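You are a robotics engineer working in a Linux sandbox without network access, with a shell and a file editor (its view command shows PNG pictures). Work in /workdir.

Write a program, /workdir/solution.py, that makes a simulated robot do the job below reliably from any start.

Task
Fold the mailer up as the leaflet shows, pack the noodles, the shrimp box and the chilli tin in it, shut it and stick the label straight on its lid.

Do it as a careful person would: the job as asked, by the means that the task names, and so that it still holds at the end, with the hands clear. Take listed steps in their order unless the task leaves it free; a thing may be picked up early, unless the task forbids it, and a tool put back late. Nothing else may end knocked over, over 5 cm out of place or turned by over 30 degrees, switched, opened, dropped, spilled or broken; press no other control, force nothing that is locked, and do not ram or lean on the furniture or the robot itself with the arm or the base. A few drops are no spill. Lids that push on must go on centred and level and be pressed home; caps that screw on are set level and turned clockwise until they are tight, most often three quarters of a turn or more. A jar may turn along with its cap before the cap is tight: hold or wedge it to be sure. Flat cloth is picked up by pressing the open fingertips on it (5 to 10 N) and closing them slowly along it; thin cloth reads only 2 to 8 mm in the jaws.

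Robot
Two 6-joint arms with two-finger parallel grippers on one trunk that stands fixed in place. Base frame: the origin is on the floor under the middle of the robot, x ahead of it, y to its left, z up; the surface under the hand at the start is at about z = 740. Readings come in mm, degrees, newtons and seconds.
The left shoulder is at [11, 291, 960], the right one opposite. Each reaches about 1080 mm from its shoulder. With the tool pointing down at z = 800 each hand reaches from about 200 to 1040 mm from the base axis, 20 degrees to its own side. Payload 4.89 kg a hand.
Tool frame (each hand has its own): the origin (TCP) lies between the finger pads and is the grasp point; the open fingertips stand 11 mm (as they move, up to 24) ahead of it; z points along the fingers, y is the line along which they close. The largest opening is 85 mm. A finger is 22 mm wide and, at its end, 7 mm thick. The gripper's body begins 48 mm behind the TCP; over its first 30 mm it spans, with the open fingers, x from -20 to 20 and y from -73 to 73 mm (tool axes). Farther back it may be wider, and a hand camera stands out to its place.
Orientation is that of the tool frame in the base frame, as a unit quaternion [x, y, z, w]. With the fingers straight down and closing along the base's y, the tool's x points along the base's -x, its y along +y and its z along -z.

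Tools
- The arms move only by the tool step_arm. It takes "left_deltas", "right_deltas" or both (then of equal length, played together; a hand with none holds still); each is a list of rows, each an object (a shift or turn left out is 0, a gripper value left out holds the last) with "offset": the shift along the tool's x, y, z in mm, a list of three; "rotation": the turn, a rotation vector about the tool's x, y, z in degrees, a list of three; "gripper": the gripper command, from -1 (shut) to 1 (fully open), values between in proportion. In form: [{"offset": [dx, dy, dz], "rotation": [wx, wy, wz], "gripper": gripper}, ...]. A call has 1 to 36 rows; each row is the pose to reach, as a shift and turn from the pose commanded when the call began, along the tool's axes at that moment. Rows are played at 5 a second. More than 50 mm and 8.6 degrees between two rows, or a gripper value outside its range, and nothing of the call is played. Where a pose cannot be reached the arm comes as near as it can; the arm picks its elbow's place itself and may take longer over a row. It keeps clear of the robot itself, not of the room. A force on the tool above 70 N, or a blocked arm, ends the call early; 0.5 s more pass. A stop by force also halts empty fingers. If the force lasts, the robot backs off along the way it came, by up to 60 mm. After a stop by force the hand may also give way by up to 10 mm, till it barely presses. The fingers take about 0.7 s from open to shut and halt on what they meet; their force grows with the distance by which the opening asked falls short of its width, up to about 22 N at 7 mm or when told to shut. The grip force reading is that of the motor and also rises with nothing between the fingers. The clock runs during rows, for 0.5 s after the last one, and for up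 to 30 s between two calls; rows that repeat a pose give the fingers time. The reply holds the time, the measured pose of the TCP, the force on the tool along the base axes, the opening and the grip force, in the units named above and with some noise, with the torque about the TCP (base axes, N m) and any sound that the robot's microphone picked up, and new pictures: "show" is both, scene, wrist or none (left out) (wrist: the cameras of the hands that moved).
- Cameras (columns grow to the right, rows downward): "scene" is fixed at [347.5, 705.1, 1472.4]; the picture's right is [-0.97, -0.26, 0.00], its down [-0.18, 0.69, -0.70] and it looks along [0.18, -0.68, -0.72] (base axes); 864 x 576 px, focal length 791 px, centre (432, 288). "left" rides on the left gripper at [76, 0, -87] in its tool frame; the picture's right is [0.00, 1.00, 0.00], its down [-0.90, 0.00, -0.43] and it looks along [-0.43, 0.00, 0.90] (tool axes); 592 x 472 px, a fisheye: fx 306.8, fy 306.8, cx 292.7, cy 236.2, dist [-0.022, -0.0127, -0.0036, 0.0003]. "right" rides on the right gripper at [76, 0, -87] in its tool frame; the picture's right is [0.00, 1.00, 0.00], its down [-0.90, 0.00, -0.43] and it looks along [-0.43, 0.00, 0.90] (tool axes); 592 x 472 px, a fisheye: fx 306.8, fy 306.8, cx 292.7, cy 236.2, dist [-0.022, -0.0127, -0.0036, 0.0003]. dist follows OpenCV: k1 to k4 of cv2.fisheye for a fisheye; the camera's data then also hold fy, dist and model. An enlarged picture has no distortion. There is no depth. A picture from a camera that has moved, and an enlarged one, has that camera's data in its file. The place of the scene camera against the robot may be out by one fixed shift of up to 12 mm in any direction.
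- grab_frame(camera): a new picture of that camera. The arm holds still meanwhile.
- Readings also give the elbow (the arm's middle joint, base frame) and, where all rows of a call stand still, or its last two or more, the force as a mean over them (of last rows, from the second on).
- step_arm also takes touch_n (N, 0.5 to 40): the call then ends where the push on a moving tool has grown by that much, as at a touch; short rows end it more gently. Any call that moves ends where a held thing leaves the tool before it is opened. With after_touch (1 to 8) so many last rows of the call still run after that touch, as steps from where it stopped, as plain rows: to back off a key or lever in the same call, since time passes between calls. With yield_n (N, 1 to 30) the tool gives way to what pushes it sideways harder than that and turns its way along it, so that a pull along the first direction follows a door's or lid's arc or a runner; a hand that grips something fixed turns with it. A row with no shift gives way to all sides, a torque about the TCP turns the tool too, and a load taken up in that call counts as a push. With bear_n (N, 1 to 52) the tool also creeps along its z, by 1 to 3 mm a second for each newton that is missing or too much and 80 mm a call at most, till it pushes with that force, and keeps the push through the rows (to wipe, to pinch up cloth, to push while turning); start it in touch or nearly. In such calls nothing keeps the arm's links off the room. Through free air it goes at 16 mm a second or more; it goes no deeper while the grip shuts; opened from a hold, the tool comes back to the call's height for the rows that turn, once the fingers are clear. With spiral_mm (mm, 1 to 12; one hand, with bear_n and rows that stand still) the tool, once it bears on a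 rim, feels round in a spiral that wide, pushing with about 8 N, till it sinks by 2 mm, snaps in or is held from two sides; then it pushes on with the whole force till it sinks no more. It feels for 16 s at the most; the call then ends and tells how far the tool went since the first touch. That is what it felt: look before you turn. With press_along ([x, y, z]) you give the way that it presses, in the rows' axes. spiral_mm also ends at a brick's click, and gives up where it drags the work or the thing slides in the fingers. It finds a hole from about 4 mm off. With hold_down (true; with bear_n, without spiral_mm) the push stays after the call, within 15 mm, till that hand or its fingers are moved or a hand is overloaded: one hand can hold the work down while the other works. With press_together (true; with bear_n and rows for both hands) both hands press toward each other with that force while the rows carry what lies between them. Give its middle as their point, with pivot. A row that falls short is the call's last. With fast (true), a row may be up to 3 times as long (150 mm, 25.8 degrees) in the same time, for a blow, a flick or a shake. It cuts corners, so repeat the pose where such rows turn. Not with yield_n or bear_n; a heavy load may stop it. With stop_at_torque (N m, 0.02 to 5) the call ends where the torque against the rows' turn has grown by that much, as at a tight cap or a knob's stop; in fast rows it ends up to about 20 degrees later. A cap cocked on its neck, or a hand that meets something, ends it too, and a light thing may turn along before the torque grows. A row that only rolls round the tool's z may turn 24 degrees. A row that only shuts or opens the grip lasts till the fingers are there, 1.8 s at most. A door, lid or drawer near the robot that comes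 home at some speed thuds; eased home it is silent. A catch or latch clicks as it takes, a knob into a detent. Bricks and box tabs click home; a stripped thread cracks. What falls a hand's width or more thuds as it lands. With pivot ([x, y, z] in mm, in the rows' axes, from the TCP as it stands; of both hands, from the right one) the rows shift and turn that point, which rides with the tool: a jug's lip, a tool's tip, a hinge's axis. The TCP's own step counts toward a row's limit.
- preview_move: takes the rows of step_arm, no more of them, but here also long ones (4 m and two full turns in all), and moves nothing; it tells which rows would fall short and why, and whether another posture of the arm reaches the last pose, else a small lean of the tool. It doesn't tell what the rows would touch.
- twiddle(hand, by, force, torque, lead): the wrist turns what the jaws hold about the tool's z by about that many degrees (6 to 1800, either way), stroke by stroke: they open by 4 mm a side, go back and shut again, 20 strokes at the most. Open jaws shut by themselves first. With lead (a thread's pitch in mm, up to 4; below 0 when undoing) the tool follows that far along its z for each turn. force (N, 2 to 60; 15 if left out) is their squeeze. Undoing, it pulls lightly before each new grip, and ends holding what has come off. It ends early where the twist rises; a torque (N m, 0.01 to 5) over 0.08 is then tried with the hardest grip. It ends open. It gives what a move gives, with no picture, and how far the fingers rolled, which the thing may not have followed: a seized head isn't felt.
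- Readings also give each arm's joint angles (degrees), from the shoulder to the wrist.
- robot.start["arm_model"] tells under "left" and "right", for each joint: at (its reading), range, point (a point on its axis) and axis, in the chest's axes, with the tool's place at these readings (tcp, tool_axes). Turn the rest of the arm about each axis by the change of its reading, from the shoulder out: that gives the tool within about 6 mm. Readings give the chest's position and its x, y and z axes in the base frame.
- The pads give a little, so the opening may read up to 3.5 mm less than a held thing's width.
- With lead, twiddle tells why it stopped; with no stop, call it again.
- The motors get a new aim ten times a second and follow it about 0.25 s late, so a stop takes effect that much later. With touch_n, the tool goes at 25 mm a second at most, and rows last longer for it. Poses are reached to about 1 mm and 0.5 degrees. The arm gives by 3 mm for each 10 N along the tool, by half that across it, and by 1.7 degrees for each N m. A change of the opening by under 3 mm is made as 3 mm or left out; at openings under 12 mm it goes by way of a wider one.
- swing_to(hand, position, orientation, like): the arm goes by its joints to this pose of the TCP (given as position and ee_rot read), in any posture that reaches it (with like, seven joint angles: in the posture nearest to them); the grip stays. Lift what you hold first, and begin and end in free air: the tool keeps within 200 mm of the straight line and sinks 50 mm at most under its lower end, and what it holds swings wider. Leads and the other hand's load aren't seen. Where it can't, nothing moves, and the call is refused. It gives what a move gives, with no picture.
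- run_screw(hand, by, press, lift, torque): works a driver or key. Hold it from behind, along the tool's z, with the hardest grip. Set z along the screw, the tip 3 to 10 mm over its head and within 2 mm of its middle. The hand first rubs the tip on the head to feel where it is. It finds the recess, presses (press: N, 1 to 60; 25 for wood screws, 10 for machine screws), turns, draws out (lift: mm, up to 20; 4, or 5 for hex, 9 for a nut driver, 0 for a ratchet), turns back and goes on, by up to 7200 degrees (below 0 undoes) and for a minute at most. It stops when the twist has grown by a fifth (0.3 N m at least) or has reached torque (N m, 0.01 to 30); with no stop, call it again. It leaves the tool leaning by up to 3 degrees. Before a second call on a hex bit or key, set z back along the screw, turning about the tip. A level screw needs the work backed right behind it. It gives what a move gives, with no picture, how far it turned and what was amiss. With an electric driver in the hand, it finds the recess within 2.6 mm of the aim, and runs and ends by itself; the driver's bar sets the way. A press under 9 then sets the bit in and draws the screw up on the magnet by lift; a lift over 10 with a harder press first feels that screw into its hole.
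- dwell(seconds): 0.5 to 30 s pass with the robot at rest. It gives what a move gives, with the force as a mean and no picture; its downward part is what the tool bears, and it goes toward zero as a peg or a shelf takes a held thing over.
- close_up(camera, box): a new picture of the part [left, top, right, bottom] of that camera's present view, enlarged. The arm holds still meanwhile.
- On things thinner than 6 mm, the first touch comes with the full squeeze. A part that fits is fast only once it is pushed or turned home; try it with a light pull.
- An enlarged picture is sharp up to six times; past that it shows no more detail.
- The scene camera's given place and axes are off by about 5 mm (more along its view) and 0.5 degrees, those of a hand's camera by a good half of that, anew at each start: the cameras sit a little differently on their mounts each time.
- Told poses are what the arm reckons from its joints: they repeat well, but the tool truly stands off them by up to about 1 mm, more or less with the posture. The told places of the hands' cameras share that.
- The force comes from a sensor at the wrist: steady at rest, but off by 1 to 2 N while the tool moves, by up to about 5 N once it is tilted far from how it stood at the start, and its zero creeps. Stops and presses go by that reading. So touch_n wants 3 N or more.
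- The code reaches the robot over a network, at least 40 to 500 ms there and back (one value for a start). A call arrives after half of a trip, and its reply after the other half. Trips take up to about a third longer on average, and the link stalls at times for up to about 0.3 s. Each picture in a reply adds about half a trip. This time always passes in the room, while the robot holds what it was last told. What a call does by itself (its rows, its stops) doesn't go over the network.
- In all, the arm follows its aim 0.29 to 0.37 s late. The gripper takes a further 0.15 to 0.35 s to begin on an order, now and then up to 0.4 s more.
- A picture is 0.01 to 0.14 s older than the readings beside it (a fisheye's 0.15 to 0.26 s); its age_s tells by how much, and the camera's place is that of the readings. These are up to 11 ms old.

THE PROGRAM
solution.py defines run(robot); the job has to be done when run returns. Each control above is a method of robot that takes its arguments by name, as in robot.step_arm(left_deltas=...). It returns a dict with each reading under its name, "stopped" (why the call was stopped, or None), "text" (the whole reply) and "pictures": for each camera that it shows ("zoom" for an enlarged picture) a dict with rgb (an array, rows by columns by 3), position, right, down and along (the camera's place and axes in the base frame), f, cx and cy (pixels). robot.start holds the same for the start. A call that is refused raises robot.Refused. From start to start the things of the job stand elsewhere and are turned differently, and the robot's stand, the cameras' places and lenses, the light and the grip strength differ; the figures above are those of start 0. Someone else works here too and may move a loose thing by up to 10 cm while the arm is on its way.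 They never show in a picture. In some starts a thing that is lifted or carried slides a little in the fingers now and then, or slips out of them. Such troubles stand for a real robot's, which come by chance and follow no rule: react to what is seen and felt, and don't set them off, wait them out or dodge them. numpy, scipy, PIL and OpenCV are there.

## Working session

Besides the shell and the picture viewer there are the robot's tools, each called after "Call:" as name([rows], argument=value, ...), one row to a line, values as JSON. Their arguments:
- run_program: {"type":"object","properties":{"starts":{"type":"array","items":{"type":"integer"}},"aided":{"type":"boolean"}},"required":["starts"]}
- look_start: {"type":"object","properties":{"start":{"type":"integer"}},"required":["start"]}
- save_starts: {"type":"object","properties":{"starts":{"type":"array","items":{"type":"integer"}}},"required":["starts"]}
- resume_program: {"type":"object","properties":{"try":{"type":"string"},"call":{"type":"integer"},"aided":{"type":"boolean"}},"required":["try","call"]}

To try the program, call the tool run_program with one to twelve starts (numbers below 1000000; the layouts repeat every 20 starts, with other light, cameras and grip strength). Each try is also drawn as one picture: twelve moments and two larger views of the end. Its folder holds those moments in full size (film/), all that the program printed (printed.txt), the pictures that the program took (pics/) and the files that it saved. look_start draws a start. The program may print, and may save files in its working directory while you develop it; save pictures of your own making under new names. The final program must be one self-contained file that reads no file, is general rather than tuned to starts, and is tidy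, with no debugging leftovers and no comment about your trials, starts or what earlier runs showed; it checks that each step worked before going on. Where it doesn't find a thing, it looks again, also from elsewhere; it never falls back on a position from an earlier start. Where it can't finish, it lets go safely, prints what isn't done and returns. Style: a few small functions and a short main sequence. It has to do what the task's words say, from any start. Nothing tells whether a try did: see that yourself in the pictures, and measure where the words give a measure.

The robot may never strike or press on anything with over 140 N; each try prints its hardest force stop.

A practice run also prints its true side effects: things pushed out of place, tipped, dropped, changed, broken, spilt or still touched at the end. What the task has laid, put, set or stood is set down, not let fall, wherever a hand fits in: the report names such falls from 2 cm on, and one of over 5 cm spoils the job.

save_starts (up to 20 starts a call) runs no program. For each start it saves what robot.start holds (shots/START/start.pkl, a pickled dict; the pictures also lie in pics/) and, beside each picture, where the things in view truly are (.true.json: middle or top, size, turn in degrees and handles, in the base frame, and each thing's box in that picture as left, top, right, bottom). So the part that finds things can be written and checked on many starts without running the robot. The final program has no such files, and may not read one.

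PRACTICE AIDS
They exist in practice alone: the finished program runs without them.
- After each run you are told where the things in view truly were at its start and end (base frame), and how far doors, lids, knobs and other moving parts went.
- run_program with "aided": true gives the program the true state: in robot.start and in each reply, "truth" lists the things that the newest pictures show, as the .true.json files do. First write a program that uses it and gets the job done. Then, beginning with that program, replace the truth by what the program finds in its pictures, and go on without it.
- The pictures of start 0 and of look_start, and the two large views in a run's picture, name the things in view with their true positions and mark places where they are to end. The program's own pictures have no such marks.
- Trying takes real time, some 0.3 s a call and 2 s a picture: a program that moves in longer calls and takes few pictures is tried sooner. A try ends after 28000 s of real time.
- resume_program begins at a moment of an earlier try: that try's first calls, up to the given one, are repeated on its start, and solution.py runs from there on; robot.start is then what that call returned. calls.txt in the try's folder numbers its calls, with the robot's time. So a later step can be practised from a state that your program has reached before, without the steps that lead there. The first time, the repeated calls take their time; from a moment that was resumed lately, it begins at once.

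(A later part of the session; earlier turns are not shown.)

View /workdir/tmp/o3.png

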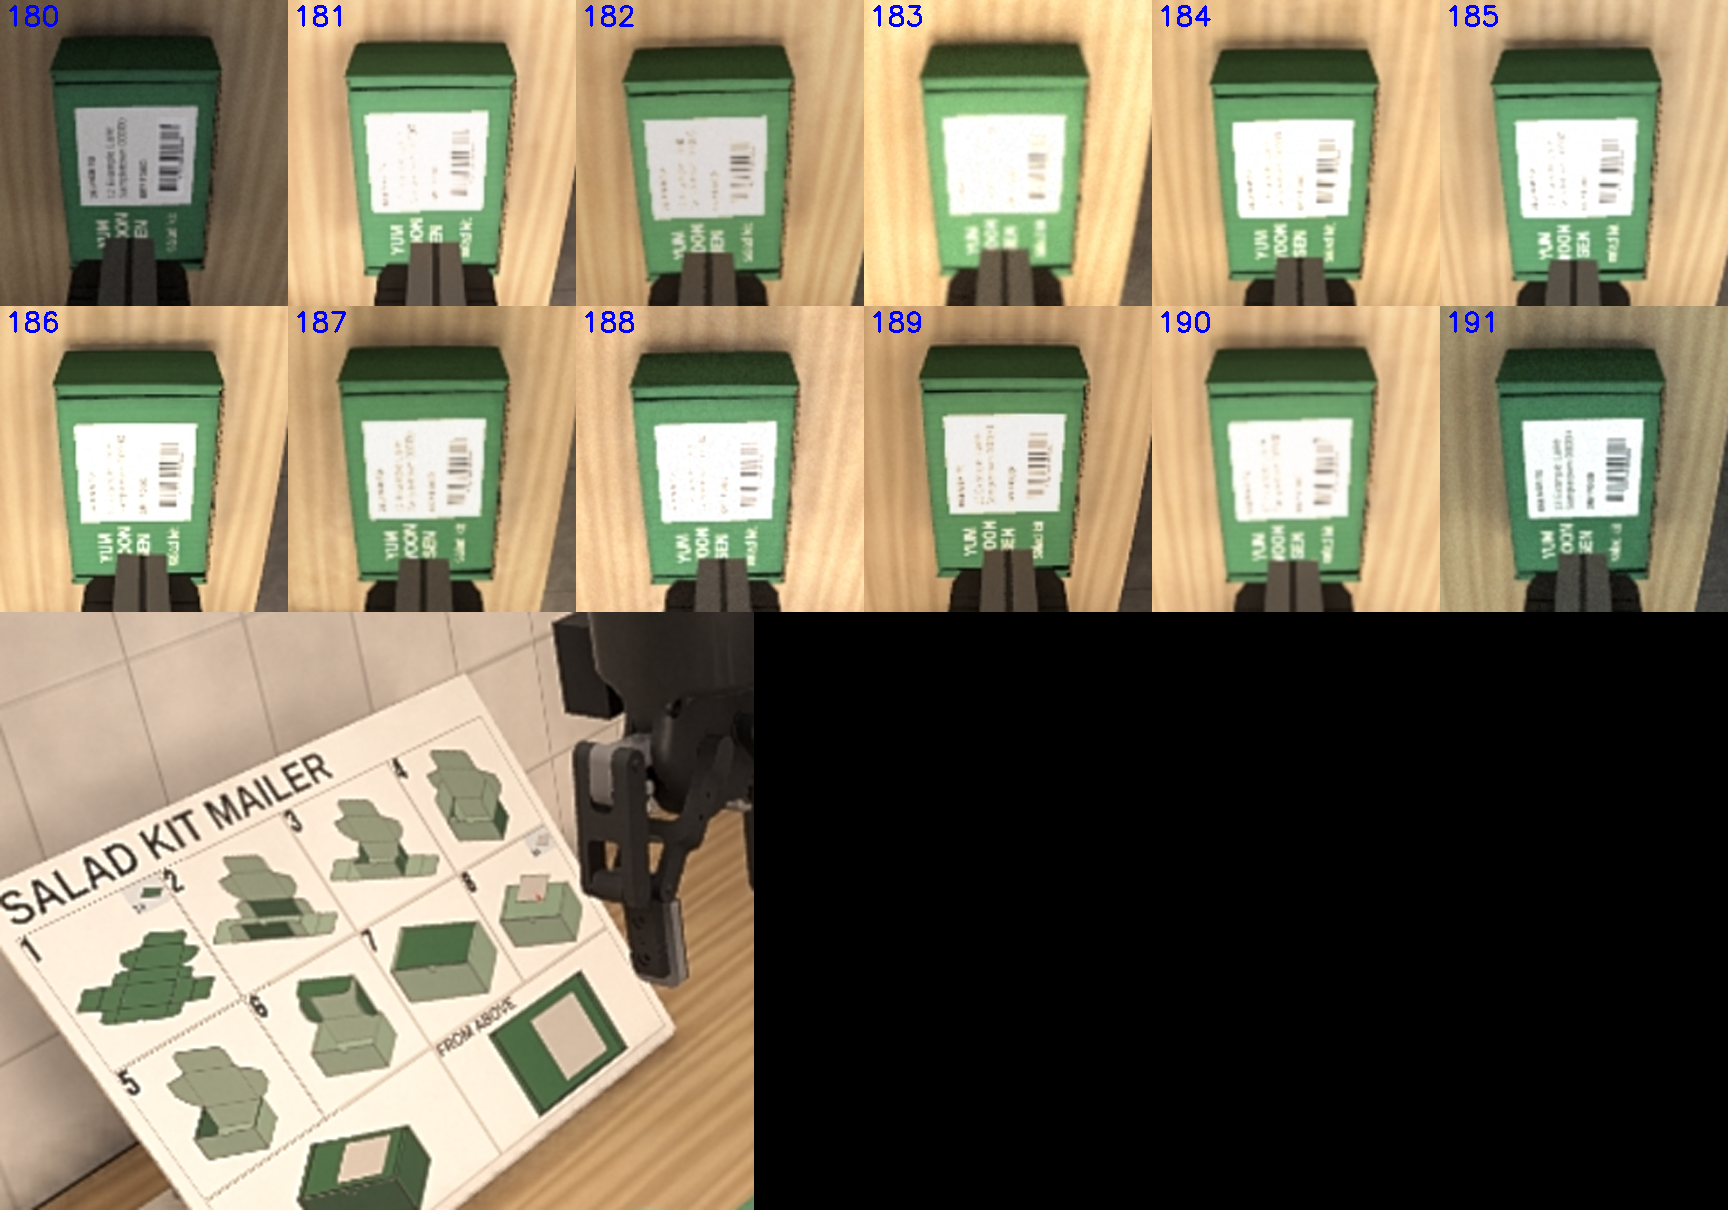

